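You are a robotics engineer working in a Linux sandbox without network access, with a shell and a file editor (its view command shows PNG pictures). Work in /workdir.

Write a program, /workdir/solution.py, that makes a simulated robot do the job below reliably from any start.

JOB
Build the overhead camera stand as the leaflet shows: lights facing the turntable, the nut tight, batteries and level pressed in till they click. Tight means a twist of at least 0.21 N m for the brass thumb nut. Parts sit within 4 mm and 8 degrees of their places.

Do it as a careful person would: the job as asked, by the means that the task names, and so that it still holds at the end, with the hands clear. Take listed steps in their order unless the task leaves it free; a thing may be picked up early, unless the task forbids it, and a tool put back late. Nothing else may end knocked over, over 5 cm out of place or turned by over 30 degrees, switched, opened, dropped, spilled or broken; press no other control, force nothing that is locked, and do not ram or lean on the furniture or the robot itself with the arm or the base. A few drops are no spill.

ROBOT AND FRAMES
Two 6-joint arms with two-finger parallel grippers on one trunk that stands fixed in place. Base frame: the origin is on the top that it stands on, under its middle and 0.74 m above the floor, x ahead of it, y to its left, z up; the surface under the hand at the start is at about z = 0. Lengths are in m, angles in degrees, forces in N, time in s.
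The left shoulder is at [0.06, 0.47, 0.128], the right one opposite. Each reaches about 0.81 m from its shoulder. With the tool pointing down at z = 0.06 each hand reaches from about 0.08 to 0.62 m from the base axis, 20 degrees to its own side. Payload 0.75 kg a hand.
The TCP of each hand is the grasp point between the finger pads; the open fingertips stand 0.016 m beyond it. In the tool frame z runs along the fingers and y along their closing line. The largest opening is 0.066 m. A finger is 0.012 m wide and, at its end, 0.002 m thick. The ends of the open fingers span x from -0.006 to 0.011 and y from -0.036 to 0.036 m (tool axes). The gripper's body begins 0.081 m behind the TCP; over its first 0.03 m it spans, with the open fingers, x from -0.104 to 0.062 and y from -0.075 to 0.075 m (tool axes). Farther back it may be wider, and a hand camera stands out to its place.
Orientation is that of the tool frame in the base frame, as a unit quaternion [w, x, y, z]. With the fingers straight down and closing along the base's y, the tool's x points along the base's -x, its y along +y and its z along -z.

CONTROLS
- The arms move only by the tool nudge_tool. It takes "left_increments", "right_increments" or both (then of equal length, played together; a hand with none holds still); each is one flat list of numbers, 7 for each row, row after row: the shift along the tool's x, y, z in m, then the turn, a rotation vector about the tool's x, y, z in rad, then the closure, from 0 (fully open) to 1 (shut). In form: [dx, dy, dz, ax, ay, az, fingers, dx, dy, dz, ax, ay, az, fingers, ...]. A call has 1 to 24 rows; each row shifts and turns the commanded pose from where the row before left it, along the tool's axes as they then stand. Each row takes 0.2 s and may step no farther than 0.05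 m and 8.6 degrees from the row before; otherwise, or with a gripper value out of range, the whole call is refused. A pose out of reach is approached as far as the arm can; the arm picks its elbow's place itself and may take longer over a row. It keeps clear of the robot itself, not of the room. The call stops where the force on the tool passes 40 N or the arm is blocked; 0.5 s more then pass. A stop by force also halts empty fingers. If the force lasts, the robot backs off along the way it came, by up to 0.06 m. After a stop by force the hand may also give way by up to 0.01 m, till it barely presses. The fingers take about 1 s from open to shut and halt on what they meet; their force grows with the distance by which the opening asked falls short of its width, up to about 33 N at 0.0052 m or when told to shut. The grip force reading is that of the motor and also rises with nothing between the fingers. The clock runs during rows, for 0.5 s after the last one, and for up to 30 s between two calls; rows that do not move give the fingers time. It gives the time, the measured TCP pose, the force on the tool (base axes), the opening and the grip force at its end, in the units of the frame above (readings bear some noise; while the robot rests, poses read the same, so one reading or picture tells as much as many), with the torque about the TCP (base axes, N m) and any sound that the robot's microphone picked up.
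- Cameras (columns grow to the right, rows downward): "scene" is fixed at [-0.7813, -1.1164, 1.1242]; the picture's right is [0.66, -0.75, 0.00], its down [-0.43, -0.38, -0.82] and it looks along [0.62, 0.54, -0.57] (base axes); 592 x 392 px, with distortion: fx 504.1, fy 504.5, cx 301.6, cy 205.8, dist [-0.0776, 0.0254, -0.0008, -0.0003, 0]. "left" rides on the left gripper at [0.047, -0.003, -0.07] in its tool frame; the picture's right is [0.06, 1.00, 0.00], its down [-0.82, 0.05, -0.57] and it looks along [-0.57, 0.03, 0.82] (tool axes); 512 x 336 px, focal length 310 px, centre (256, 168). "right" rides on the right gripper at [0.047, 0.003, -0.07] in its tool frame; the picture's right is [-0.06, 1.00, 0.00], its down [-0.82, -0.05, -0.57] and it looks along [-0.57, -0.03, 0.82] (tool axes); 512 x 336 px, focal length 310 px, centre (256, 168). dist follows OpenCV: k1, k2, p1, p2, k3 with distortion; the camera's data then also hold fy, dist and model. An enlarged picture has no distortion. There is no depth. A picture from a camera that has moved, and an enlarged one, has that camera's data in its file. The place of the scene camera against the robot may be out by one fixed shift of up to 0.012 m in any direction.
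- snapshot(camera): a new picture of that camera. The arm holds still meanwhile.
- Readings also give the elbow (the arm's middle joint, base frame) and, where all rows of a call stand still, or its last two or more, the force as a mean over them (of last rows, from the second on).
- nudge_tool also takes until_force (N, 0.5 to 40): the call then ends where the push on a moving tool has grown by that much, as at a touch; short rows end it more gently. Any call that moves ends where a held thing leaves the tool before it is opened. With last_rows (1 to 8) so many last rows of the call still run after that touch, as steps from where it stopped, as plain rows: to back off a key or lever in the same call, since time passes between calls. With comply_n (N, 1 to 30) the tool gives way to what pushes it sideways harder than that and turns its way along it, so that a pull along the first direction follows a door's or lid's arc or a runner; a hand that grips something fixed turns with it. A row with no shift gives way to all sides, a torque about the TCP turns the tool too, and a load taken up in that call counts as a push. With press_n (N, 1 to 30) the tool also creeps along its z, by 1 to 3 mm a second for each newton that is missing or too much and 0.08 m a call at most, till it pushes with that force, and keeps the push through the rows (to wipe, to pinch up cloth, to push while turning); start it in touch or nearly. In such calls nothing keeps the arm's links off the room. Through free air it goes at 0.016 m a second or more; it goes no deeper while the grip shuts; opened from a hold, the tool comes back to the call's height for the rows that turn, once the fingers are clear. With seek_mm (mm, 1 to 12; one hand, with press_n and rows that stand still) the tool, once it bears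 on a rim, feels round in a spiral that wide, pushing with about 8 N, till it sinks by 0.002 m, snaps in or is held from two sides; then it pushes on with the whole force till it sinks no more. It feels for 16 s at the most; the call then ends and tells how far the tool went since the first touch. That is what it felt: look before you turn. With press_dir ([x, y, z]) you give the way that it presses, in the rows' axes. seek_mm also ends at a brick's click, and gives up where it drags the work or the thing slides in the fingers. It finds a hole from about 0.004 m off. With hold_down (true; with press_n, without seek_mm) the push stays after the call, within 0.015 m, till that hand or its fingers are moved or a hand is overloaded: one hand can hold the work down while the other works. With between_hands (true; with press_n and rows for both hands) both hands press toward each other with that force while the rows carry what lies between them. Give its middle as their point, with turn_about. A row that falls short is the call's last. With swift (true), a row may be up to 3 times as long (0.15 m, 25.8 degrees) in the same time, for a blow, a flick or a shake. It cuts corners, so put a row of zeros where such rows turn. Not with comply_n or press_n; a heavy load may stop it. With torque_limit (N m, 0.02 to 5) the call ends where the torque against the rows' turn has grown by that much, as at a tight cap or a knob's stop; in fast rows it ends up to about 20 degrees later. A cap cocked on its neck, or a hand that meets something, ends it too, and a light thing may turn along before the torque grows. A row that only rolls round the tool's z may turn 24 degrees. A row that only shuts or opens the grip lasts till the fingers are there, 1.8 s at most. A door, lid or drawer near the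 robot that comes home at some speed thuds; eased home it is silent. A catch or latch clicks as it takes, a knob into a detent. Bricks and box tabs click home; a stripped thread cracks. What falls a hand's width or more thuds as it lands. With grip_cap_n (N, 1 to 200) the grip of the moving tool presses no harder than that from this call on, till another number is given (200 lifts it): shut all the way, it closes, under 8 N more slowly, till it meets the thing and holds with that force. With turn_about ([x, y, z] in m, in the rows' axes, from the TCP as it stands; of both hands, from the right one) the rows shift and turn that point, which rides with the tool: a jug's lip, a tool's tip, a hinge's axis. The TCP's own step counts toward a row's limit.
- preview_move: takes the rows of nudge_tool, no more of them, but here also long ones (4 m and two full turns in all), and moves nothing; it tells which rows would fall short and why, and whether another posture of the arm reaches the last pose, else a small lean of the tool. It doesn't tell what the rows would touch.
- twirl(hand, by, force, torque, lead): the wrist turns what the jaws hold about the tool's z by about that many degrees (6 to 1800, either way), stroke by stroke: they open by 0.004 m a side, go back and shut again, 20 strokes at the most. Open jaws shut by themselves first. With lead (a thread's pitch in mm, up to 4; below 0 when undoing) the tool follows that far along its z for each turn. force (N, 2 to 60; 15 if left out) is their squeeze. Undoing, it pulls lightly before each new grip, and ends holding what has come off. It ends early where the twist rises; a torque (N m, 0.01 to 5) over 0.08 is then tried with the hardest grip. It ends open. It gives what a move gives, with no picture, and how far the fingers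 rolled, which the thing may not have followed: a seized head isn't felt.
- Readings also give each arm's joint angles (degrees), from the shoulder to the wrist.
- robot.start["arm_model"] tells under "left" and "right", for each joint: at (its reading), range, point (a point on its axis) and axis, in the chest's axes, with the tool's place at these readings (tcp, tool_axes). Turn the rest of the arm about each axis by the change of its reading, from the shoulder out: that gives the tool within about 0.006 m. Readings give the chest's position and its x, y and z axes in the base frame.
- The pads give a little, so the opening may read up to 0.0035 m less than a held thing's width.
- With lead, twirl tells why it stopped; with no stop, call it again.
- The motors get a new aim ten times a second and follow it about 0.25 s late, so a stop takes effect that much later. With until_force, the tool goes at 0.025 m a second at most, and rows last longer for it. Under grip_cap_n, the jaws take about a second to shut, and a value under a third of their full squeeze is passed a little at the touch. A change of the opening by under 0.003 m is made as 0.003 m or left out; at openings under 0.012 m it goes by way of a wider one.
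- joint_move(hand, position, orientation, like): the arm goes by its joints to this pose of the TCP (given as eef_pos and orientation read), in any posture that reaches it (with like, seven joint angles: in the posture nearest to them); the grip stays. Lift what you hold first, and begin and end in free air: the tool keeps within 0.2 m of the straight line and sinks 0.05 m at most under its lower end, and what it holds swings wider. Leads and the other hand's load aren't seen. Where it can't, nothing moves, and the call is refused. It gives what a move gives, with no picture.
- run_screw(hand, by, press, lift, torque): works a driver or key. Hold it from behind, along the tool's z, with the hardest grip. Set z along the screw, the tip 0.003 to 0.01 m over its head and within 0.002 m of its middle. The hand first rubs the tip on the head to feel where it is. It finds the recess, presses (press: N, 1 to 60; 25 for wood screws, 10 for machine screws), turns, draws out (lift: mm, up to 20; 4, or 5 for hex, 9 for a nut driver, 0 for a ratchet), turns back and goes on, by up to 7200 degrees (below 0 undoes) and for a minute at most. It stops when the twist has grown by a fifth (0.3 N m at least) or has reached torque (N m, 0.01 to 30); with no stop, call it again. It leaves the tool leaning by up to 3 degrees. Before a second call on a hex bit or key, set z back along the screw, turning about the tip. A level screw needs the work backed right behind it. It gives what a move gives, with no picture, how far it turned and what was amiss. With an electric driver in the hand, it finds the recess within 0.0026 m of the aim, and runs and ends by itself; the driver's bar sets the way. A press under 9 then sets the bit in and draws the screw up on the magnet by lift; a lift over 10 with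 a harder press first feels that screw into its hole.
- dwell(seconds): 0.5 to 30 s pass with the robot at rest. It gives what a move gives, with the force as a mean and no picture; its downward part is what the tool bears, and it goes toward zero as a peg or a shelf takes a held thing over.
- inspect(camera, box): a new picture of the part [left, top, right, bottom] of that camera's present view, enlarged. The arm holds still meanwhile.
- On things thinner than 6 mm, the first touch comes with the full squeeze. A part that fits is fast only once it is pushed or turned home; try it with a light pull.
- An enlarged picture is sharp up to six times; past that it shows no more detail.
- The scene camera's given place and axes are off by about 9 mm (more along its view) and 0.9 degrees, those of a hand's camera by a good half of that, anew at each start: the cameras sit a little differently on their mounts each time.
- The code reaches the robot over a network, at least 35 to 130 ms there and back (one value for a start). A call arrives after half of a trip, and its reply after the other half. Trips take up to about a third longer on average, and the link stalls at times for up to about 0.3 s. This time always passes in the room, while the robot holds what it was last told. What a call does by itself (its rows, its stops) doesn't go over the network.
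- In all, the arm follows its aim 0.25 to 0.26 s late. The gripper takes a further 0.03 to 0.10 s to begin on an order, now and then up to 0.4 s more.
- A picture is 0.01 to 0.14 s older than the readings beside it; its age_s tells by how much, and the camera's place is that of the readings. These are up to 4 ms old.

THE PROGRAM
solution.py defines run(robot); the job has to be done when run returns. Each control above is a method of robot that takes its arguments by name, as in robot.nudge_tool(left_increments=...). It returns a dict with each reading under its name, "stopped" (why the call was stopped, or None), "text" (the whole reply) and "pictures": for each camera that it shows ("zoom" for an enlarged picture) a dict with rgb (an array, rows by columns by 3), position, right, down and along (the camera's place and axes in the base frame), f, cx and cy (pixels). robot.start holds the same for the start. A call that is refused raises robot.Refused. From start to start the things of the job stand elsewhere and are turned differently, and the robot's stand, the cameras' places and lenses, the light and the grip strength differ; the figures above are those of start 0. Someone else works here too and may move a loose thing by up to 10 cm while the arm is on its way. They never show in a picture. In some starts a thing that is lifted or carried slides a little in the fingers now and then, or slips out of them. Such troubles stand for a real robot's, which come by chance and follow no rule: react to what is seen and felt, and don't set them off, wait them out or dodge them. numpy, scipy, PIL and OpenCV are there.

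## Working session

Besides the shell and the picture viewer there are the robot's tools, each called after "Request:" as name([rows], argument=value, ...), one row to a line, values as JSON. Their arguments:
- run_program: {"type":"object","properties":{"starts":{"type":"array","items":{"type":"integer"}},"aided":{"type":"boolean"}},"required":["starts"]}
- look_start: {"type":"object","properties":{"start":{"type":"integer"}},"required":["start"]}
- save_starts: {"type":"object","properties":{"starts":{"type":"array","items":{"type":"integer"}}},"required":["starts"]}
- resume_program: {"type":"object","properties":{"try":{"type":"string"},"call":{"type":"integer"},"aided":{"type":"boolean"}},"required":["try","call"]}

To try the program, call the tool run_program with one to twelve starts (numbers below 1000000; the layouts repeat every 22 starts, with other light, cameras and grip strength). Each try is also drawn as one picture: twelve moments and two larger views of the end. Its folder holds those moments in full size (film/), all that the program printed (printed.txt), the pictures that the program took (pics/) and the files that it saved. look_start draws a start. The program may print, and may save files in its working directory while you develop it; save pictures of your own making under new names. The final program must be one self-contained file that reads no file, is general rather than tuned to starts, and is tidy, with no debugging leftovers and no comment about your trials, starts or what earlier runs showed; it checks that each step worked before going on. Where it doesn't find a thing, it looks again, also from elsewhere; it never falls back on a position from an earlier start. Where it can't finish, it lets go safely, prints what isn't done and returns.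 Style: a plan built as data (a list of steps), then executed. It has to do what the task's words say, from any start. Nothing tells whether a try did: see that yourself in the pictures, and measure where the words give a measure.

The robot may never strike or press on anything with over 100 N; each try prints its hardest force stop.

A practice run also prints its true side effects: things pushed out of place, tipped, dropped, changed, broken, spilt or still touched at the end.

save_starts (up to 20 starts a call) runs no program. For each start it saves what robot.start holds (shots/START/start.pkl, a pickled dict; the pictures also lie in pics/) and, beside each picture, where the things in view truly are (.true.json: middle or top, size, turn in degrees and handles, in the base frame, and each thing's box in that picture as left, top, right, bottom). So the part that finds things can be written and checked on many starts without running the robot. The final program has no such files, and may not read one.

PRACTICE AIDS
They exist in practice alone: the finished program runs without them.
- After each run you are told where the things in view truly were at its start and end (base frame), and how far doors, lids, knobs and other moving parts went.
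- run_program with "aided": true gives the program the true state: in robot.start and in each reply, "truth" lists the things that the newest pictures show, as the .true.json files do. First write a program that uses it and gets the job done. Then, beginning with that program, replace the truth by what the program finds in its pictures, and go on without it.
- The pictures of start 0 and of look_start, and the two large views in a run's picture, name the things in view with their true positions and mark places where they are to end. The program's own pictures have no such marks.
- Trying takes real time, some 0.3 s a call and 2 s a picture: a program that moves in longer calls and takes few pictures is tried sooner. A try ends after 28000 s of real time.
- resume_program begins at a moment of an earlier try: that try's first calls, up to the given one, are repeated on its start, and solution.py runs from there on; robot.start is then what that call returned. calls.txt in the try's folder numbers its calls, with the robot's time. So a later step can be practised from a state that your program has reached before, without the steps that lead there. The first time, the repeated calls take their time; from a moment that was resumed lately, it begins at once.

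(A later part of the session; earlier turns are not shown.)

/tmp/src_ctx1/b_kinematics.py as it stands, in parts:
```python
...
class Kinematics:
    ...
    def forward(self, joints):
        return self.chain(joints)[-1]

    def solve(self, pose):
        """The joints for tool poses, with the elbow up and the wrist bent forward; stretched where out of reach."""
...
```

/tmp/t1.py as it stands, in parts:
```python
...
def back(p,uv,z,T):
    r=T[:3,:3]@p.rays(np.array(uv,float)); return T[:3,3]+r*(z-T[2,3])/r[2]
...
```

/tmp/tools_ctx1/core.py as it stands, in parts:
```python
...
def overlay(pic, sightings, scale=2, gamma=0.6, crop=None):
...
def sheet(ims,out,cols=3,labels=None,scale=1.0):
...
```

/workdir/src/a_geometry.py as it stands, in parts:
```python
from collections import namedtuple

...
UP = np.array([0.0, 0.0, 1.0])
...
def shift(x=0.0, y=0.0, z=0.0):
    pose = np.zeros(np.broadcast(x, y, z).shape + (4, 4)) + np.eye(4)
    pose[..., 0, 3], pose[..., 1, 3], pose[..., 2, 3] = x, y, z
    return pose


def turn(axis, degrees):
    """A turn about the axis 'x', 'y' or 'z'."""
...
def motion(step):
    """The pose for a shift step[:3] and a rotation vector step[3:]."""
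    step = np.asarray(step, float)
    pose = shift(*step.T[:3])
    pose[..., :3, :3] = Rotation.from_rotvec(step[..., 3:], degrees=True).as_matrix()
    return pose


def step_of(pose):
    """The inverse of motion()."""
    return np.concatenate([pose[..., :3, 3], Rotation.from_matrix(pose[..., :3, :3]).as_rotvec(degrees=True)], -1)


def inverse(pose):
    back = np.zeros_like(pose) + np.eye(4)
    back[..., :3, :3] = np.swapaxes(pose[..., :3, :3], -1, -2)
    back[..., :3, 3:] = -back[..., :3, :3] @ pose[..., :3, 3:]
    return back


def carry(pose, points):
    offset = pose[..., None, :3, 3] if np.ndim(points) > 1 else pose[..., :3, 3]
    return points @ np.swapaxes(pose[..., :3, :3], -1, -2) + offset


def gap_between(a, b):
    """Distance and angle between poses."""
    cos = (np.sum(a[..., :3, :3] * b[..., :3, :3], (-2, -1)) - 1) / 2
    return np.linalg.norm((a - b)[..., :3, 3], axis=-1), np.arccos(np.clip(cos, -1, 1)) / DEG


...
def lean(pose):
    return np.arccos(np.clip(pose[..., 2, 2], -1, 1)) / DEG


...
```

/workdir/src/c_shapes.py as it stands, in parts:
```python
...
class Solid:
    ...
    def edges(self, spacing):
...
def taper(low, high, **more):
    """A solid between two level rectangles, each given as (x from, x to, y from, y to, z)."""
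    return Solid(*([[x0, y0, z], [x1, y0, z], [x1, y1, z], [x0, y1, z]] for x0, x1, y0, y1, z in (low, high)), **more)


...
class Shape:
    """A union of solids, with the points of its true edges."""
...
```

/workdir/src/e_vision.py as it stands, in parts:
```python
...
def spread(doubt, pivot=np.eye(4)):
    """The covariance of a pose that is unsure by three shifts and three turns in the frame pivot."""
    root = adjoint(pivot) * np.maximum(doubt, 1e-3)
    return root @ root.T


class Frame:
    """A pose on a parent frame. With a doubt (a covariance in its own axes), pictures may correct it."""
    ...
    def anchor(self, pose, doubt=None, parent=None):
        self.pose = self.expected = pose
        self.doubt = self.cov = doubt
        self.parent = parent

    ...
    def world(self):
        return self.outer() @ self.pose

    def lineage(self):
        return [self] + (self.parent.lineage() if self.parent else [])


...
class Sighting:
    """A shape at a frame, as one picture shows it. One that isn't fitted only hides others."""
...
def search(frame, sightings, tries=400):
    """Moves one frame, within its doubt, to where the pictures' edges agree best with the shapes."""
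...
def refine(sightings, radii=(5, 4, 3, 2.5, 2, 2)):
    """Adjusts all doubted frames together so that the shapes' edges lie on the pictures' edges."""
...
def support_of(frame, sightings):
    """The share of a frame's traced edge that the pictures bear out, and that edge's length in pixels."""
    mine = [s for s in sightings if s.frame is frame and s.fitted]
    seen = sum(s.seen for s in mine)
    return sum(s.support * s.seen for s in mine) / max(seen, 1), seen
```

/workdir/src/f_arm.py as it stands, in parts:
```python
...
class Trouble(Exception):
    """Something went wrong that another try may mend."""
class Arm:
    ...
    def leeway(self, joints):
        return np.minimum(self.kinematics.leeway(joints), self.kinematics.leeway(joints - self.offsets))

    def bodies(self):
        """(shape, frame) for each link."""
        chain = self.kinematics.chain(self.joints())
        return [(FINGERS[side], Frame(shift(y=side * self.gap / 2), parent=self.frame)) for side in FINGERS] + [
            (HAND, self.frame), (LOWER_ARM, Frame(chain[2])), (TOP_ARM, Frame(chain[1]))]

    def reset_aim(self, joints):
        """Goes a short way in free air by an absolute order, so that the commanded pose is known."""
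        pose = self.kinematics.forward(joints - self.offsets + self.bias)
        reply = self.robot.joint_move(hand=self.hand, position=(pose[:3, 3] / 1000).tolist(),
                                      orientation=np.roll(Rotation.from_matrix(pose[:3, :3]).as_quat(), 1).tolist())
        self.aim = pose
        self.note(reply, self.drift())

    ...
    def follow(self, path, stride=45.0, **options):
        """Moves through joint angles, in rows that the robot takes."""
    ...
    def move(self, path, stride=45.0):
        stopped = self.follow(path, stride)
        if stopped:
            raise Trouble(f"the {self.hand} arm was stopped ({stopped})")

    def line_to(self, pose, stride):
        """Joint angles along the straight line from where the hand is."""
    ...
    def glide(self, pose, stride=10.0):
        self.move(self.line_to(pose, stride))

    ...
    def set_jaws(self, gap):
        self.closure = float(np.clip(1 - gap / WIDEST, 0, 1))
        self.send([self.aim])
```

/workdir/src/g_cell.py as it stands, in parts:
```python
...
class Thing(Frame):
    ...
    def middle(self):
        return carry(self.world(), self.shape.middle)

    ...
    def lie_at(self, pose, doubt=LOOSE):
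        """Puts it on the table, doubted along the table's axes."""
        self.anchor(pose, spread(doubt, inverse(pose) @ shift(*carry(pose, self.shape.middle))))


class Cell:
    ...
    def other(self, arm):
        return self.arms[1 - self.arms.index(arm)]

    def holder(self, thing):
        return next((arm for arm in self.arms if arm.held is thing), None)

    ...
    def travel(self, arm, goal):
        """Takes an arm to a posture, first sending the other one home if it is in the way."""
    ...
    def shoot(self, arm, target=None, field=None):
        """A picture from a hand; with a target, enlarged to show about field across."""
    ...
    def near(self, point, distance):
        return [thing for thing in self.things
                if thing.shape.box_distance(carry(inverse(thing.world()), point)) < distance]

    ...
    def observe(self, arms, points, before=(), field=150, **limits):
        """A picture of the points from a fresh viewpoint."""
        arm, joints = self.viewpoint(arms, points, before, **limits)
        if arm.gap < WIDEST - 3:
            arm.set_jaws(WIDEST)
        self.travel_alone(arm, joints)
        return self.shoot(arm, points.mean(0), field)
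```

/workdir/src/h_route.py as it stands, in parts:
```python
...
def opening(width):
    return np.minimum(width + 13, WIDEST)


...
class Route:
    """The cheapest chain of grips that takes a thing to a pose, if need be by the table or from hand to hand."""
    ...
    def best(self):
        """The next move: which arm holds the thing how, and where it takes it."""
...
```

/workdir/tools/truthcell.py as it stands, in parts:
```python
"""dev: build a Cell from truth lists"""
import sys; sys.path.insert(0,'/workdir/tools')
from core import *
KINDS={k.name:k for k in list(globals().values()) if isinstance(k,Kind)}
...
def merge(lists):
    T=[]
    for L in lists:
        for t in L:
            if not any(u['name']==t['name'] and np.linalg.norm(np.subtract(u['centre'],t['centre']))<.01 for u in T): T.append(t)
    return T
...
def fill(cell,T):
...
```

```bash
cd /workdir; sed -i 's/^from collections import namedtuple/from collections import namedtuple\nfrom copy import copy/' src/a_geometry.py
cat > src/i_calibration.py <<'E'
# ---------------------------------------------------------------- calibration of the arms on the stand's base


def fit_mount(arm, pictures):
    """Finds where the camera sits on the hand from the outlines of the open fingers."""
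    mount, sightings = Frame(arm.mount, spread((6, 6, 9, 0.7, 0.7, 0.7))), []
    for picture in map(copy, pictures):
        picture.eye = mount
        sightings += [Sighting(picture, shape, Frame(frame.pose)) for shape, frame in picture.bodies[:2]]
    search(mount, sightings, 700)
    refine(sightings)
    arm.mount = mount.pose
    return mount.cov


def calibration_postures(arm, target, count=7):
    """High postures that look at the target and differ as much as they can."""
    around, height, distance, roll = np.random.default_rng(0).uniform([0, 43, 330, 0], [360, 88, 560, 360], (4000, 4)).T
    hands = (shift(*target) @ turn("z", around) @ turn("y", -90 - height) @ shift(z=-distance)
             @ turn("z", roll) @ turn("x", -12) @ inverse(arm.mount))
    joints, points = arm.kinematics.solve(hands), carry(hands, np.vstack([LOWEST_POINTS, PAD]))
    joints = joints[(arm.leeway(joints) > 10) & (np.abs(joints[:, 3]) < 60) & (points[..., 2].min(1) > 320)
                    & (points[..., 0].min(1) > 80) & (points[..., 0].max(1) < 540)]
    scaled = joints * [1, 1, 1, 0.7, 1, 0.25]
    chosen = [np.argmin(np.linalg.norm((joints - arm.joints()) * JOINT_WEIGHTS, axis=1))]
    while len(chosen) < count:
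        chosen.append(np.argmax(np.linalg.norm(scaled[:, None] - scaled[chosen], axis=-1).min(1)))
    return sorted(joints[chosen], key=lambda posture: abs(posture[5] - arm.joints()[5]))


def calibrate(cell, mount_doubts):
    """Finds the joints' offsets, the cameras' mounts and the base's pose that explain views of the base best."""
    base, first_pose, mounts = cell.base, cell.base.pose, [arm.mount for arm in cell.arms]
    mount_weights = [np.linalg.inv(np.linalg.cholesky(cov + spread([0.3] * 3 + [0.2] * 3))) for cov in mount_doubts]
    values, fixes = np.zeros(28), []

    def unpack(values):
        x, y, z, yaw = values[24:]
        return values[:12].reshape(2, 6), values[12:24].reshape(2, 6), first_pose @ shift(x, y, z) @ turn("z", yaw)

    def misfit(values):
        offsets, slips, pose = unpack(values)
        errors = [offsets.ravel() / 2.5, values[24:] / [40, 40, 1, 5], *map(np.dot, mount_weights, slips)]
        for k, motors, eye, weight in fixes:
            modelled = cell.arms[k].kinematics.forward(motors + offsets[k]) @ mounts[k] @ motion(slips[k])
            errors.append(weight @ step_of(inverse(pose @ eye) @ modelled))
        return np.concatenate(errors)

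    for k, arm in enumerate(cell.arms):
        found = 0
        for posture in calibration_postures(arm, base.middle()):
            cell.travel(arm, posture)
            picture = cell.shoot(arm, base.middle(), 430 if found else 560)
            picture.eye.anchor(picture.eye.world(), spread(np.repeat([12, 2.5], 3) / (1 + 0.6 * min(found, 2))))
            picture.bodies = [(shape, Frame(inverse(arm.mount) @ frame.pose, parent=picture.eye))
                              for shape, frame in picture.bodies[:2]]
            sightings = cell.sightings([picture], [base])
            base.anchor(base.pose)
            search(picture.eye, sightings, 900)
            refine(sightings)
            if support_of(base, sightings)[0] > 0.6:
                found += 1
                weight = np.linalg.inv(np.linalg.cholesky(picture.eye.cov + spread([0.4] * 3 + [0.07] * 3)))
                fixes.append((k, arm.motors, inverse(base.pose) @ picture.eye.pose, weight))
                values = least_squares(misfit, values, loss="soft_l1").x
                offsets, slips, base.pose = unpack(values)
                for each, offset, mount, slip in zip(cell.arms, offsets, mounts, slips):
                    each.offsets, each.mount = offset, mount @ motion(slip)
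                    each.frame.anchor(each.kinematics.forward(each.joints()), HAND_DOUBT)
        if found < 3:
            raise Trouble(f"the {arm.hand} camera doesn't make out the base")
        cell.travel(arm, PARKED)
    base.lie_at(base.pose, (1, 1, 0.2, 0.05, 0.05, 0.3))
E
cat > src/j_skills.py <<'E'
# ---------------------------------------------------------------- skills


class Missing(Trouble):
    """A thing isn't where it was thought to be."""

    def __init__(self, thing):
        super().__init__(f"the {thing.name} is not where it was")
        self.thing = thing


def confirm(cell, pictures, things, point, fresh=1):
    """Fits the things, with what they stand on and what is near the point; they have to be there."""
    wanted = {frame for thing in things + cell.near(point, 60) for frame in thing.lineage() if isinstance(frame, Thing)}
    sightings = cell.see(pictures, wanted, fresh)
    for thing in things:
        support, seen = support_of(thing, sightings)
        if support < 0.4 and seen > 60:
            raise Missing(thing)
    for thing in wanted:
        if not thing.built:
            thing.expected = thing.pose
    return sightings


def take(cell, move, thing):
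    """Grips a thing and lifts it, or takes it over from the other hand."""
    arm, grip, giver = move.arm, move.grip, cell.holder(thing)
    if arm.gap < WIDEST - 3:
        arm.set_jaws(WIDEST)
    cell.travel(arm, arm.kinematics.solve(thing.world() @ grip @ shift(z=-STAND_OFF)))
    confirm(cell, [cell.shoot(arm, thing.middle(), 2.6 * thing.shape.reach + 60)], [thing], thing.middle())
    arm.set_jaws(opening(move.width))
    points = carry(inverse(grip), thing.shape.edges.point)
    entry = min(19 - points[np.abs(points[:, 0] - PAD[0]) < 22, 2].min(), 40)
    pose = thing.world() @ grip
    arm.settle(pose @ shift(z=-entry), -pose[:3, 2], PAD, 1.2)
    confirm(cell, [cell.shoot(arm)], [thing], thing.middle())
    arm.glide(thing.world() @ grip, 6)
    grip = grip @ motion(step_of(inverse(thing.world() @ grip) @ arm.frame.pose) * [1, 0, 1, 0, 1, 0])
    arm.set_jaws(0)
    if not move.width - 4.5 < arm.gap < move.width + 2 or arm.gap < 0.5:
        let_go(arm, opening(move.width))
        raise Trouble(f"the fingers didn't close on the {thing.name}")
    if giver:
        let_go(giver, giver.gap + 14)
    arm.held, thing.built = thing, False
    thing.anchor(inverse(grip), spread(IN_HAND, grip @ shift(*PAD)), arm.frame)
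    if not giver:
        arm.glide(shift(z=LIFT) @ arm.frame.pose, 8)


def let_go(arm, gap):
    """Opens the fingers and draws them back."""
    arm.held = None
    arm.set_jaws(gap)
    arm.glide(arm.frame.pose @ shift(z=-STAND_OFF), 8)


def mating_points(thing, seat, mouth):
    """Points on the thing's lower end and on the rim that it goes into."""
    radius = np.linalg.norm(thing.shape.corners[:, :2], axis=1).max() + 8
    own = thing.shape.edges.point
    own = own[(own[:, 2] < 25) & (np.linalg.norm(own[:, :2], axis=1) < 45)]
    rim = carry(inverse(seat.pose), seat.parent.shape.edges.point)
    rim = rim[(np.linalg.norm(rim[:, :2], axis=1) < radius) & (rim[:, 2] > mouth - 15)]
    return np.vstack([carry(frame.world(), points[np.linspace(0, len(points) - 1, 24).astype(int)])
                      for frame, points in ((thing, own), (seat, rim))])


def line_up(cell, arm, seat, mouth):
    """Brings the held thing just over the mouth of its seat, as both cameras see it."""
    thing, observer = arm.held, cell.other(arm)

    def over(height):
        return shift(z=height) @ seat.world() @ inverse(thing.pose)

    cell.travel(arm, arm.kinematics.solve(over(mouth + 30)))
    arm.glide(over(mouth + 15), 6)
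    points, pictures = mating_points(thing, seat, mouth), []
    field = 2.2 * thing.shape.reach + 70
    for _ in range(2):
        pictures.append(cell.observe([observer], points, pictures, field))
    pictures.append(cell.shoot(arm))
    confirm(cell, pictures, [thing, seat.parent], points.mean(0), 3)
    for _ in range(3):
        arm.settle(over(mouth + 2.5), UP, thing.pose[:3, 3], 0.45)
        points = mating_points(thing, seat, mouth)
        confirm(cell, [cell.shoot(observer, points.mean(0), field), cell.shoot(arm)], [thing, seat.parent], points.mean(0), 2)
        miss = (inverse(seat.world()) @ thing.world())[:3, 3]
        if np.linalg.norm(miss[:2]) < 0.7:
            break
    return over
E
cat > tools/harness.py <<'E'
"""dev harness: logging robot, picture sheets, checkpoints"""
import sys,time,os; sys.path.insert(0,'/workdir/tools')
import core
from truthcell import *
LOG=open('log.txt','w')
def log(*a): print(*a,file=LOG,flush=True)
class Spy:
    def __init__(s,robot,calls=0): s.robot=robot; s.start=robot.start; s.n=calls; s.last=robot.start; s.truths=[robot.start.get('truth') or []]; s.t=robot.start['t']
    def __getattr__(s,name):
        f=getattr(s.robot,name)
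        if not callable(f) or name=='Refused': return f
        def call(**k):
            r=f(**k); s.n+=1
            if r.get('truth'): s.truths.append(r['truth'])
            if 't' in r and 'left_eef_pos' in r:
                s.last=r; s.t=r['t']
                extra=[l for l in r['text'].split('\n') if not any(l.startswith(p) for p in('t:','left_','right_','chest'))]
                if r['stopped'] or any(w in r['text'] for w in('sound','short','heard','commanded')): log('   !',s.n,name,r['stopped'],'|'.join(extra)[:400])
            return r
        return call
_see=core.Cell.see; COUNT=[0]; SAVE=[True]
def see(self,pictures,wanted,fresh=1):
    t=time.time(); before={th:th.pose.copy() for th in wanted}; S=_see(self,pictures,wanted,fresh); COUNT[0]+=1
    txt=' '.join('%s %.2f/%d d%s'%(th.name.split()[-1],*support_of(th,S),np.round(step_of(inverse(before[th])@th.pose),1).tolist()) for th in wanted if support_of(th,S)[1]>30)
    log('   see',COUNT[0],'%.1fs'%(time.time()-t),txt,'eyes',[np.round(step_of(inverse(p.eye.parent.expected)@p.eye.parent.pose),1).tolist() for p in pictures])
    if SAVE[0]: sheet([(255*(p.rgb/255.)**.6).astype(np.uint8) for p in pictures]+[overlay(p,S,1) for p in pictures],f'./see{COUNT[0]:03d}.jpg',len(pictures))
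    return S
core.Cell.see=see
_settle=core.Arm.settle
def settle(self,pose,away,tip,tolerance,**k):
    n=self.robot.n; r=_settle(self,pose,away,tip,tolerance,**k)
    log('   settle',self.hand,self.robot.n-n,'calls miss',carry(self.frame.pose,tip)-carry(pose,tip),'ang %.2f'%gap_between(self.frame.pose,pose)[1],'bias',self.bias); return r
core.Arm.settle=settle
class P(pickle.Pickler):
    def persistent_id(s,o):
        if isinstance(o,Spy): return 'robot'
        if isinstance(o,Kind): return 'K'+o.name
        if isinstance(o,Shape):
            for k in KINDS.values():
                if k.shape is o: return 'S'+k.name
def checkpoint(spy,name,state):
    with open(f'cp_{name}.pkl','wb') as f: P(f).dump(state)
    log('== checkpoint',name,'call',spy.n,'t',spy.t)
def restore(spy,path):
    class U(pickle.Unpickler):
        def persistent_load(s,i): return spy if i=='robot' else KINDS[i[1:]] if i[0]=='K' else KINDS[i[1:]].shape
    return U(open(path,'rb')).load()
def truth_start(spy):
    cell=Cell(spy)
    for arm in cell.arms:
        arm.follow([arm.kinematics.solve(shift(z=max(330-arm.aim[2,3],20))@arm.aim@turn('y',10))]); arm.reset_aim(PARKED)
    covs=[]
    for arm in cell.arms:
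        pics=[]
        for w in (15,50,85,110):
            arm.move([[w,-38,100,0,72,168]]); pics.append(cell.shoot(arm))
        covs.append(fit_mount(arm,pics[:3])); arm.move([[15,-38,100,0,72,168],PARKED])
    T=merge(spy.truths); log(len(T),[t['name'] for t in T])
    fill(cell,T); keep=cell.things; cell.things=[cell.base]
    cell.fixtures.append((Shape(box(600,2000,(0,270),at=(560,0)),spacing=500),np.eye(4))); 
    fx=cell.sightings
    def sg(p,w): return [s for s in fx(p,w) if s.shape is not cell.fixtures[-1][0]]
    cell.sightings=sg; B=cell.base.pose.copy(); calibrate(cell,covs); del cell.sightings; cell.fixtures.pop()
    log('cal',[a.offsets for a in cell.arms],step_of(inverse(B)@cell.base.pose)); cell.things=keep
    x0=max(carry(t.world(),t.shape.corners)[:,0].max() for t in cell.things if abs(t.middle()[1])<250)+15
    cell.fixtures+=[(Shape(taper((x0,x0+200,-350,350,0),(x0+150,x0+200,-350,350,270)),spacing=100),np.eye(4)),(Shape(box(2000,100,(0,900),at=(0,740)),box(2000,100,(0,900),at=(0,-760)),spacing=500),np.eye(4))]
    cell.table=(-50,x0,-600,600)
    return cell
E
cat > solution.py <<'E'
import sys; sys.path.insert(0,'/workdir/tools')
from harness import *
def state(arm,seat,tag):
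    r=arm.robot.last; rel=step_of(inverse(seat.world())@arm.held.world())
    log('   ',tag,'rel',rel,'F',r[arm.hand+'_wrist_force'],'gap %.1f'%arm.gap)
def run(robot):
    spy=Spy(robot); cell=truth_start(spy); done={'base':cell.base}
    checkpoint(spy,'cal',(cell,done))
    for step in PLAN[:5]:
        log('##',step.title,spy.t)
        goal=done[step.on].world()@step.seat
        th=min([t for t in cell.things if t.kind is step.kind and not t.built],key=lambda t:np.linalg.norm(t.middle()-goal[:3,3]))
        while True:
            m=Route(cell,th,goal,step.mouth+30,False).best(); take(cell,m,th); log('  took',m.arm.hand,m.arm.gap,'tilt',180-lean(m.arm.frame.pose))
            m=Route(cell,th,goal,step.mouth+30,True).best(); arm=m.arm; log('  to',m.to)
            if m.to=='seat': break
            cell.travel(arm,arm.kinematics.solve(m.pose@inverse(th.pose)))
        seat=Frame(inverse(done[step.on].world())@m.pose,parent=done[step.on])
        over=line_up(cell,arm,seat,step.mouth); state(arm,seat,'lined')
        h=step.mouth+2.5
        while h>-4:
            h=max(h-5,-4); arm.move(arm.line_to(over(h),2.5)[-2:]); state(arm,seat,'cmd %.1f'%h)
            if (inverse(seat.world())@th.world())[2,3]-h>8: break
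        confirm(cell,[cell.shoot(cell.other(arm),th.middle(),2.2*th.shape.reach+70),cell.shoot(arm)],[],th.middle(),2); state(arm,seat,'seen')
        th.anchor(step.seat,spread(SEATED),done[step.on]); th.built=True; done[step.title]=th
        let_go(arm,arm.gap+12)
        confirm(cell,[cell.shoot(cell.other(arm),th.middle(),2.2*th.shape.reach+70),cell.shoot(arm)],[],th.middle(),2)
        checkpoint(spy,step.title.replace(' ','_'),(cell,done))
E
```

```text
(no output)
```

Request:
run_program(starts=[11], aided=true)

```text
start 11: the program crashed; ended at 427 s after 260 calls; force stops 0; side effects: none; picture: runs/009_start11/film.png
truly, at the start (base frame, m): stand base middle [0.267, 0.03, 0.031], turned -90.0 degrees; turntable middle [0.245, -0.23, 0.014], turned -97.0 degrees; camera column middle [0.291, 0.384, 0.1], turned -84.0 degrees; camera arm middle [0.089, 0.269, 0.009], turned 2.0 degrees; small camera middle [0.418, -0.253, 0.025], turned -176.0 degrees; light post middle [0.236, 0.379, 0.046], turned -84.0 degrees; panel light middle [0.171, 0.293, 0.025], turned -85.0 degrees; daylight diffuser middle [0.272, -0.424, 0.038], turned -59.0 degrees; light post middle [0.346, 0.39, 0.046], turned -84.0 degrees; panel light middle [0.422, 0.268, 0.025], turned 146.0 degrees; daylight diffuser middle [0.31, -0.402, 0.038], turned -59.0 degrees; white bounce card middle [0.348, -0.38, 0.049], turned -59.0 degrees; black bounce card middle [0.386, -0.357, 0.049], turned -59.0 degrees; brass thumb nut middle [0.037, -0.306, 0.008], turned -180.0 degrees; bubble level middle [0.092, -0.23, 0.008], turned -6.0 degrees; light battery middle [0.277, 0.248, 0.007], turned -76.0 degrees
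truly, at the end (base frame, m): stand base middle [0.267, 0.03, 0.031], turned -90.0 degrees; turntable middle [0.24, 0.03, 0.025], turned 104.0 degrees; camera column middle [0.284, 0.386, 0.1], turned -85.0 degrees; camera arm middle [0.089, 0.269, 0.009], turned 2.0 degrees; light post middle [0.24, 0.155, 0.051], turned 90.0 degrees; panel light middle [0.171, 0.293, 0.025], turned -85.0 degrees; daylight diffuser middle [0.263, -0.427, 0.038], turned -59.0 degrees; light post middle [0.24, -0.095, 0.051], turned 0.0 degrees; panel light middle [0.422, 0.268, 0.025], turned 146.0 degrees; daylight diffuser middle [0.3, -0.404, 0.038], turned -59.0 degrees; white bounce card middle [0.32, 0.103, 0.054], turned -55.0 degrees; black bounce card middle [0.323, -0.044, 0.053], turned 55.0 degrees; brass thumb nut middle [0.037, -0.306, 0.008], turned -180.0 degrees; bubble level middle [0.092, -0.23, 0.008], turned -6.0 degrees; light battery middle [0.277, 0.248, 0.007], turned -76.0 degrees; light battery middle [0.414, 0.048, 0.007], turned 63.0 degrees
Traceback (most recent call last):
  File "solution.py", line 22, in run
    h=max(h-5,-4); arm.move(arm.line_to(over(h),2.5)[-2:]); state(arm,seat,'cmd %.1f'%h)
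                   ~~~~~~~~^^^^^^^^^^^^^^^^^^^^^^^^^^^^^^^
  File "/workdir/src/f_arm.py", line 90, in move
    raise Trouble(f"the {self.hand} arm was stopped ({stopped})")
core.Trouble: the left arm was stopped (stopped in row 2 (left hand): the held thing left the tool; the commanded pose is now the measured one)
```

```bash
cd /workdir; cat runs/009_start11/log.txt | cut -c1-260; ls runs/009_start11
```

```text
   ! 3 nudge_tool None right hand out of reach, approached as far as the arm can: row 3 (row 3: joint 5 at its end (1 is at the shoulder); short by 0.017 m and 2.0 degrees)|right joints allow a turn about the tool's z of: [110.0, -240.0]
17 ['stand base', 'turntable', 'camera column', 'camera arm', 'small camera', 'light post', 'panel light', 'daylight diffuser', 'light post', 'panel light', 'daylight diffuser', 'white bounce card', 'black bounce card', 'brass thumb nut', 'bubble level', 'ligh
cal [array([-0.51, -0.21, -0.09,  0.41,  0.36,  2.31]), array([ 0.47,  0.02,  0.47, -0.26, -2.79,  1.6 ])] [-0.82  3.86  0.19  0.    0.    0.8 ]
== checkpoint cal call 60 t 127.8
## turntable 127.8
   see 1 0.1s turntable 0.91/1127 d[-1.6, 3.1, 0.0, -0.1, -0.1, -0.0] eyes [[1.2, -1.9, 0.4, -0.1, 0.0, 0.0]]
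   settle right 3 calls miss [ 0.43  0.18 -0.47] ang 0.17 bias [-0.21  0.05 -0.27 -0.09 -0.02  0.44]
   see 2 0.1s turntable 0.91/643 d[-0.2, -0.3, 0.0, -0.0, -0.1, -0.0] eyes [[-0.2, -0.0, 0.2, -0.1, 0.0, -0.0]]
  took right 2.6 tilt 2.361362057832679
  to seat
   see 3 0.8s turntable 0.86/3050 d[-1.2, 0.3, 0.9, 0.1, 0.6, -0.2] base 0.89/3128 d[-0.7, -0.1, 0.0, -0.0, 0.0, -0.0] eyes [[-1.5, 0.3, 0.5, -0.1, -0.3, -0.0], [-0.5, 0.5, 0.2, 0.2, -0.3, 0.1], [-0.3, 0.7, 1.6, -0.6, 0.7, -0.1]]
   settle right 5 calls miss [-0.92 -1.34 -2.77] ang 0.38 bias [ 0.37 -0.37 -0.47  0.16 -0.06 -0.36]
   see 4 0.5s turntable 0.89/1817 d[-0.1, -0.1, 0.5, -0.4, -0.3, -0.0] base 0.91/1496 d[-0.3, -0.4, -0.0, 0.0, 0.0, 0.0] eyes [[-1.9, 1.3, -0.2, 0.3, -0.6, 0.2], [-0.1, -0.4, -1.1, -0.1, -0.1, -0.2]]
   settle right 5 calls miss [ 0.61  0.12 -0.84] ang 0.09 bias [ 0.46 -0.44 -0.07  0.04 -0.19 -0.3 ]
   see 5 0.5s turntable 0.89/1823 d[0.1, 0.0, -0.1, 0.1, -0.1, 0.0] base 0.92/1483 d[-0.3, -0.4, -0.0, 0.0, 0.0, 0.0] eyes [[-2.0, 1.3, -0.3, 0.2, -0.7, 0.2], [-0.4, -0.3, 0.2, -0.1, 0.1, -0.1]]
    lined rel [-0.49 -0.33  9.38  0.16 -0.08 -0.02] F [0.1, -0.4, 0.8] gap 2.6
    cmd 5.5 rel [-0.11  0.17  5.87  0.27 -0.07  0.1 ] F [-0.3, 1.3, 1.0] gap 2.6
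    cmd 0.5 rel [-0.31 -0.72  1.67  0.27 -0.07  0.1 ] F [0.0, 1.0, 0.7] gap 2.6
    cmd -4.0 rel [-0.16 -0.92  0.49  0.16 -0.09  0.1 ] F [0.9, -0.5, 8.6] gap 2.6
   see 6 0.4s turntable 0.89/1815 d[-0.2, -0.1, 0.2, -0.2, 0.1, -0.0] base 0.91/1751 d[-0.2, -0.3, -0.0, 0.0, 0.0, -0.0] eyes [[-1.8, 0.9, -0.7, 0.2, -0.6, 0.2], [-0.5, -0.1, -0.3, -0.0, -0.0, -0.1]]
    seen rel [-0.08 -1.04  0.94  0.02  0.02  0.23] F [0.9, -0.5, 8.6] gap 2.6
   see 7 0.3s turntable 0.88/1891 d[0.0, -0.2, 0.6, -0.1, -0.3, 0.0] base 0.92/1945 d[-0.2, -0.2, -0.0, -0.0, 0.0, 0.1] eyes [[-1.6, 0.5, -0.6, 0.1, -0.6, 0.1], [-0.1, -0.1, -0.5, 0.2, 0.1, 0.2]]
== checkpoint turntable call 101 t 187.4
## white card 187.4
   see 8 0.3s diffuser 0.65/444 d[0.5, 0.1, -0.1, 0.7, -0.6, 1.1] rack 0.80/1580 d[1.6, 4.2, -0.0, -0.3, 0.2, 0.7] card 0.90/518 d[0.6, -0.2, -0.2, 0.9, -0.7, -0.2] card 0.83/526 d[0.2, -0.3, -0.3, 1.0, -0.3, -0.9] eyes [[1.3, -2.7, 0.3, -0.2, -0.3, -0.3]]
   settle right 2 calls miss [-0.11  0.26 -0.35] ang 0.23 bias [ 0.33 -1.3   0.32  0.37 -0.25 -0.53]
   see 9 0.3s diffuser 0.87/236 d[0.2, 0.4, -0.0, -0.6, 0.1, -0.6] rack 0.88/574 d[-0.0, -0.5, 0.0, 0.1, 0.1, 0.2] card 0.94/364 d[-0.2, 0.2, -0.0, -0.5, -0.2, 0.0] card 0.98/353 d[0.7, 0.4, -0.1, -0.1, 0.6, 0.9] eyes [[-0.4, 0.3, 0.4, 0.1, -0.1, 0.1]]
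  took right 3.0 tilt 44.988044053264616
  to seat
   see 10 0.8s turntable 0.85/2081 d[0.5, -0.1, -0.3, -0.0, 0.0, -0.0] card 0.83/1722 d[-0.6, 0.9, -1.1, 0.4, -0.0, -0.1] base 0.85/5980 d[0.5, 0.7, 0.0, 0.0, 0.0, -0.1] eyes [[0.4, 1.7, 1.1, 0.0, 0.2, 0.1], [0.3, 0.5, -0.3, -0.5, 0.1, 0.1], [0.4, -0.8, 2.2, 0
   settle right 5 calls miss [0.59 0.7  2.36] ang 0.50 bias [ 0.45 -0.62  0.23  0.49 -0.18 -0.47]
   see 11 0.4s turntable 0.85/1482 d[-0.2, -0.1, -0.2, -0.1, 0.6, 0.0] card 0.94/896 d[0.3, -0.9, -0.7, -0.7, -0.2, 0.2] base 0.85/3130 d[-0.0, 0.1, -0.0, 0.0, -0.0, -0.0] eyes [[0.8, 0.6, -0.3, -0.4, 0.1, 0.0], [0.2, 0.3, -0.7, -0.0, -0.1, 0.1]]
   settle right 5 calls miss [1.76 0.68 3.84] ang 0.47 bias [ 0.43 -1.04  0.77  0.49 -0.48 -0.77]
   see 12 0.5s turntable 0.85/1479 d[0.0, -0.0, 0.0, 0.0, -0.0, -0.0] card 0.93/894 d[-0.2, 1.5, -0.5, 1.0, 0.2, 0.0] base 0.87/3127 d[-0.0, 0.2, 0.0, 0.0, -0.0, -0.0] eyes [[1.1, 0.4, 0.3, -0.4, -0.0, 0.0], [-0.1, 0.1, 0.1, -0.1, 0.1, 0.1]]
    lined rel [-0.43 -0.39 19.72  0.72 -0.24 -0.  ] F [1.1, 0.5, 3.0] gap 3.0
    cmd 11.5 rel [ 0.07  0.28  9.23  0.5   0.   -0.03] F [3.6, 2.7, 2.1] gap 3.0
    cmd 6.5 rel [-0.78  1.33  1.37  0.44  0.2   0.23] F [4.1, 5.1, 0.5] gap 3.0
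    cmd 1.5 rel [-0.08  0.85 -1.14  0.13 -0.05  0.32] F [5.7, 5.6, 5.4] gap 3.0
    cmd -3.5 rel [ 1.39 -0.   -1.49 -0.07 -0.43  0.29] F [5.2, 3.6, 7.5] gap 3.0
    cmd -4.0 rel [ 2.01 -0.14 -1.46 -0.04 -0.7   0.24] F [3.4, 2.7, 4.5] gap 3.0
   see 13 0.5s turntable 0.98/866 d[0.0, 0.1, 0.1, -0.2, -0.1, -0.0] card 0.95/912 d[-1.0, -0.4, 0.8, -0.2, 0.7, 0.1] base 0.90/2581 d[-0.1, 0.1, 0.0, 0.0, -0.0, -0.0] eyes [[1.1, 0.3, 0.6, -0.4, -0.0, 0.0], [0.1, 0.4, -0.6, -0.1, -0.0, 0.0]]
    seen rel [ 0.59 -0.87 -0.18 -0.25  0.05  0.3 ] F [3.4, 2.7, 4.5] gap 3.0
   see 14 0.5s turntable 0.94/1080 d[0.1, -0.1, 0.2, 0.2, -0.5, 0.0] card 0.92/1045 d[-0.4, 0.1, -0.2, 1.1, -0.1, 0.2] base 0.90/3123 d[-0.1, 0.1, 0.0, 0.0, -0.0, -0.1] eyes [[1.1, 0.1, 0.9, -0.4, -0.1, 0.0], [-0.3, -0.1, -0.1, -0.1, 0.2, 0.0]]
== checkpoint white_card call 145 t 255.1
## black card 255.1
   see 15 0.2s rack 0.72/1035 d[-0.4, -0.0, -0.1, -0.1, -0.1, 0.4] card 0.88/367 d[-0.3, 0.4, -0.0, -0.3, -0.2, 0.1] eyes [[-0.2, 0.1, -5.2, 0.1, 0.1, 0.0]]
   settle right 3 calls miss [-0.16 -0.    0.35] ang 0.19 bias [ 0.26 -0.12  0.19  0.26 -0.51 -0.58]
   see 16 0.1s rack 0.70/902 d[-0.1, -0.4, 0.0, 0.0, -0.1, -0.1] card 0.97/391 d[0.6, -0.1, 0.2, -0.3, -1.1, -0.2] eyes [[-0.1, 0.2, 1.6, -0.0, 0.1, -0.0]]
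  took right 3.0 tilt 1.5411850688764162
  to seat
   see 17 0.8s turntable 0.86/2502 d[0.2, 0.2, -0.3, 0.4, 0.2, -0.0] card 0.72/1764 d[-1.7, -1.6, -1.8, -0.7, 0.7, -1.3] base 0.83/5985 d[0.4, -0.1, -0.0, 0.0, 0.0, 0.0] eyes [[0.0, -0.1, -0.3, -0.1, -0.0, 0.0], [-1.8, 0.6, -1.1, -0.1, 0.3, -0.1], [-0.6, 1.0, 
   settle right 5 calls miss [ 0.52 -0.12  1.33] ang 0.09 bias [ 0.43 -0.48  0.21  0.08 -0.27 -0.39]
   see 18 0.5s turntable 0.88/1551 d[-0.0, 0.3, -0.3, 0.1, 0.1, 0.0] card 0.81/1012 d[-0.1, -0.4, 1.2, -0.4, 0.3, 0.3] base 0.88/3143 d[-0.1, 0.0, -0.0, 0.0, -0.0, -0.1] eyes [[-1.5, -0.2, -0.8, -0.0, 0.1, -0.1], [0.5, 1.0, -0.9, -0.0, -0.4, -0.0]]
    lined rel [ 0.29  0.16 19.93 -0.32 -0.16  0.39] F [0.0, 0.1, 0.8] gap 3.0
    cmd 11.5 rel [-0.37  2.44 12.78  0.08  0.14  0.64] F [0.4, 1.0, 7.6] gap 3.0
    cmd 6.5 rel [ 1.45  2.73 12.61  0.13 -0.27  0.64] F [0.6, 1.4, 11.7] gap 3.0
    cmd 1.5 rel [ 2.24  2.74 12.67  0.13 -0.78  0.64] F [1.4, 0.4, 16.3] gap 3.0
   see 19 0.5s turntable 0.88/1340 d[-0.2, -0.1, -0.0, -0.0, 0.1, -0.0] card 0.80/1234 d[-0.9, 0.8, 0.2, 0.6, 0.7, 0.2] base 0.85/2366 d[-0.2, -0.1, -0.0, -0.0, -0.0, 0.0] eyes [[-0.3, -0.5, -0.9, -0.1, -0.1, -0.1], [-0.1, -0.4, -0.6, 0.1, -0.1, 0.2]]
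    seen rel [ 1.47  2.83 13.39  0.61 -0.16  0.67] F [1.4, 0.4, 16.3] gap 3.0
   see 20 0.5s turntable 0.86/1324 d[0.0, 0.0, 0.1, -0.1, 0.1, -0.0] card 0.27/1172 d[0.4, 0.2, 0.0, -0.4, 0.4, -0.0] base 0.85/2668 d[-0.1, -0.0, -0.0, -0.0, -0.0, -0.1] eyes [[-0.6, -0.1, -0.7, -0.0, -0.0, -0.1], [0.2, 0.0, 0.2, 0.1, -0.1, -0.0]]
== checkpoint black_card call 180 t 304.0
## left post 304.0
   see 21 0.1s post 0.96/198 d[-0.1, -0.0, 0.1, -0.0, -0.2, 0.2] block 0.93/520 d[0.4, 1.3, -0.0, -0.0, 0.0, 1.0] eyes [[-0.3, 0.8, -0.1, -0.1, 0.1, 0.1]]
   settle left 1 calls miss [-0.32  0.47 -0.33] ang 0.45 bias [0. 0. 0. 0. 0. 0.]
   see 22 0.1s post 0.93/191 d[0.2, 0.1, 0.0, -0.1, -0.2, -1.1] block 0.94/320 d[-0.1, -0.1, -0.0, 0.0, -0.0, -0.0] eyes [[0.1, -0.1, -0.2, -0.1, 0.0, -0.0]]
  took left 10.9 tilt 13.928457031562061
  to seat
   see 23 0.6s post 0.79/1658 d[1.9, -0.3, 0.0, -0.9, -1.5, 1.4] base 0.89/2848 d[0.2, 0.2, 0.0, 0.0, 0.0, 0.1] eyes [[1.8, -0.9, 0.9, -0.1, -0.4, -0.1], [0.6, 0.0, 0.1, 0.1, -0.2, 0.3], [-0.9, 0.7, 1.3, -0.2, 0.4, 0.0]]
   settle left 5 calls miss [ 0.87 -0.42  0.42] ang 0.32 bias [-0.25 -0.33  0.11  0.38 -0.26 -0.36]
   see 24 0.4s post 0.82/871 d[3.4, -1.9, -2.0, -1.7, -2.0, -0.0] base 0.86/1488 d[0.2, -0.3, -0.0, 0.0, 0.0, 0.1] eyes [[0.3, 0.8, 0.8, 0.3, 0.1, 0.3], [-0.9, -0.2, -0.7, 0.3, -0.1, 0.3]]
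   settle left 3 calls miss [0.29 0.17 0.05] ang 0.26 bias [-0.27 -0.35  0.03  0.27 -0.19 -0.29]
   see 25 0.4s post 0.92/869 d[-0.9, -1.0, -1.0, -0.6, -0.4, 0.4] base 0.85/1599 d[0.1, 0.2, -0.0, -0.0, -0.0, -0.1] eyes [[0.8, 0.9, 0.0, 0.1, 0.1, 0.3], [1.6, -0.5, -0.3, -0.1, -0.3, 0.0]]
   settle left 5 calls miss [1.21 0.15 1.12] ang 0.22 bias [-0.1  -0.32  0.24  0.45 -0.46 -0.19]
   see 26 0.4s post 0.91/874 d[-0.4, 0.6, 0.5, 0.4, 0.4, 0.0] base 0.86/1569 d[0.3, -0.2, 0.0, 0.0, 0.0, -0.0] eyes [[0.6, 1.1, 0.1, 0.1, 0.1, 0.4], [0.1, 0.2, 0.7, -0.1, 0.1, -0.1]]
    lined rel [-1.35 -0.15 28.41  0.39  0.43  0.11] F [0.1, -0.8, 1.5] gap 10.9
    cmd 22.5 rel [ 0.13 -0.27 21.52  0.11 -0.36  0.3 ] F [-1.6, -0.2, 0.4] gap 10.9
    cmd 17.5 rel [ 0.29  0.19 21.04  0.22 -0.48  0.31] F [-1.3, 2.5, 10.7] gap 10.9
    cmd 12.5 rel [ 1.86  0.   19.66  0.44 -0.62  0.44] F [-1.2, 2.2, 17.1] gap 10.9
    cmd 7.5 rel [ 1.57 -1.11  6.66  0.08 -0.72  0.54] F [-0.6, 0.7, 1.9] gap 10.9
    cmd 2.5 rel [ 1.48 -1.98  2.53  0.09 -0.59  0.44] F [-0.2, -1.3, 6.2] gap 10.9
    cmd -2.5 rel [ 1.27 -1.92 -2.38 -0.04 -0.59  0.54] F [-0.9, 0.9, 4.4] gap 10.9
    cmd -4.0 rel [ 1.07 -1.76 -3.08  0.06 -0.59  0.67] F [0.2, -0.5, 7.8] gap 10.9
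   see 27 0.4s post 0.81/511 d[0.8, -0.9, -2.3, -0.7, -0.5, 0.4] base 0.88/1481 d[-0.0, -0.1, -0.0, 0.0, 0.0, 0.1] eyes [[0.6, 0.8, -0.2, 0.1, 0.1, 0.3], [0.3, -0.6, -0.3, 0.1, -0.2, 0.1]]
    seen rel [ 1.54 -1.87 -4.94 -0.42 -0.87  0.92] F [0.2, -0.5, 7.8] gap 10.9
   see 28 0.4s post 0.78/764 d[-0.1, 0.0, -0.2, -0.1, 0.0, 1.2] base 0.94/1514 d[0.2, -0.2, 0.0, 0.0, 0.0, -0.1] eyes [[0.0, 1.0, 0.5, 0.1, 0.1, 0.5], [-0.1, -0.1, 0.3, -0.2, -0.1, -0.3]]
== checkpoint left_post call 229 t 374.9
## right post 374.9
   see 29 0.2s post 0.75/200 d[-0.0, -0.1, -0.0, 0.2, -0.1, -0.0] block 0.91/552 d[-1.5, -0.3, 0.0, -0.0, -0.1, -0.8] eyes [[-1.1, 0.2, 0.2, -0.0, 0.1, -0.0]]
   settle left 2 calls miss [-0.63  0.21  1.44] ang 0.16 bias [ 0.16 -0.54  0.21  0.18 -0.02 -0.37]
   see 30 0.1s post 0.85/173 d[0.1, 0.3, -0.1, 0.2, 0.1, 0.0] block 0.93/324 d[0.0, 0.7, -0.0, -0.0, 0.0, -0.2] eyes [[0.1, -0.5, -0.1, -0.0, -0.1, -0.0]]
  took left 10.9 tilt 16.597837999204728
  to seat
   see 31 0.6s post 0.81/1840 d[-0.4, -0.5, 2.5, -0.5, 0.0, -0.9] base 0.80/4186 d[-0.1, -0.1, 0.0, 0.0, 0.0, 0.2] eyes [[0.2, -0.3, 0.6, 0.0, 0.0, 0.0], [0.1, -1.3, -0.9, -0.4, -0.2, 0.3], [-0.2, -0.8, 1.9, -0.3, -0.3, 0.0]]
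   settle left 5 calls miss [ 0.09 -0.33  2.27] ang 0.32 bias [-0.15 -0.85 -0.12  0.13 -0.21 -0.2 ]
   see 32 0.4s post 0.72/1006 d[-0.0, 0.1, -0.1, 0.5, -0.1, -0.3] base 0.90/2300 d[-0.0, 0.1, -0.0, -0.0, 0.0, 0.0] eyes [[0.8, -0.9, -0.5, -0.4, -0.2, 0.1], [1.2, 0.7, -2.1, 0.0, 0.1, 0.1]]
   settle left 3 calls miss [-0.41  0.11  0.24] ang 0.20 bias [-0.07 -0.55 -0.13  0.02 -0.19 -0.3 ]
   see 33 0.4s post 0.79/1020 d[0.0, 0.1, 0.0, 0.6, -0.1, -0.1] base 0.89/2306 d[0.1, -0.1, -0.0, -0.0, 0.0, 0.0] eyes [[0.8, -0.8, -0.5, -0.4, -0.2, 0.1], [0.2, -0.1, 0.0, -0.1, 0.1, 0.0]]
    lined rel [-0.04  0.48 27.82  0.64 -0.01 -0.4 ] F [-0.6, -0.5, 1.2] gap 10.9
   ! 260 nudge_tool stopped in row 2 (left hand): the held thing left the tool; the commanded pose is now the measured one left joints allow a turn about the tool's z of: [330.0, -10.0]|stopped in row 2 (left hand): the held thing left the tool; the commanded 
calls.txt
cp_black_card.pkl
cp_cal.pkl
cp_left_post.pkl
cp_turntable.pkl
cp_white_card.pkl
film
film.png
log.txt
pics
printed.txt
see001.jpg
see002.jpg
see003.jpg
see004.jpg
see005.jpg
see006.jpg
see007.jpg
see008.jpg
see009.jpg
see010.jpg
see011.jpg
see012.jpg
see013.jpg
see014.jpg
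see015.jpg
see016.jpg
see017.jpg
see018.jpg
see019.jpg
see020.jpg
see021.jpg
see022.jpg
see023.jpg
see024.jpg
see025.jpg
see026.jpg
see027.jpg
see028.jpg
see029.jpg
see030.jpg
see031.jpg
see032.jpg
see033.jpg
solution.py
```

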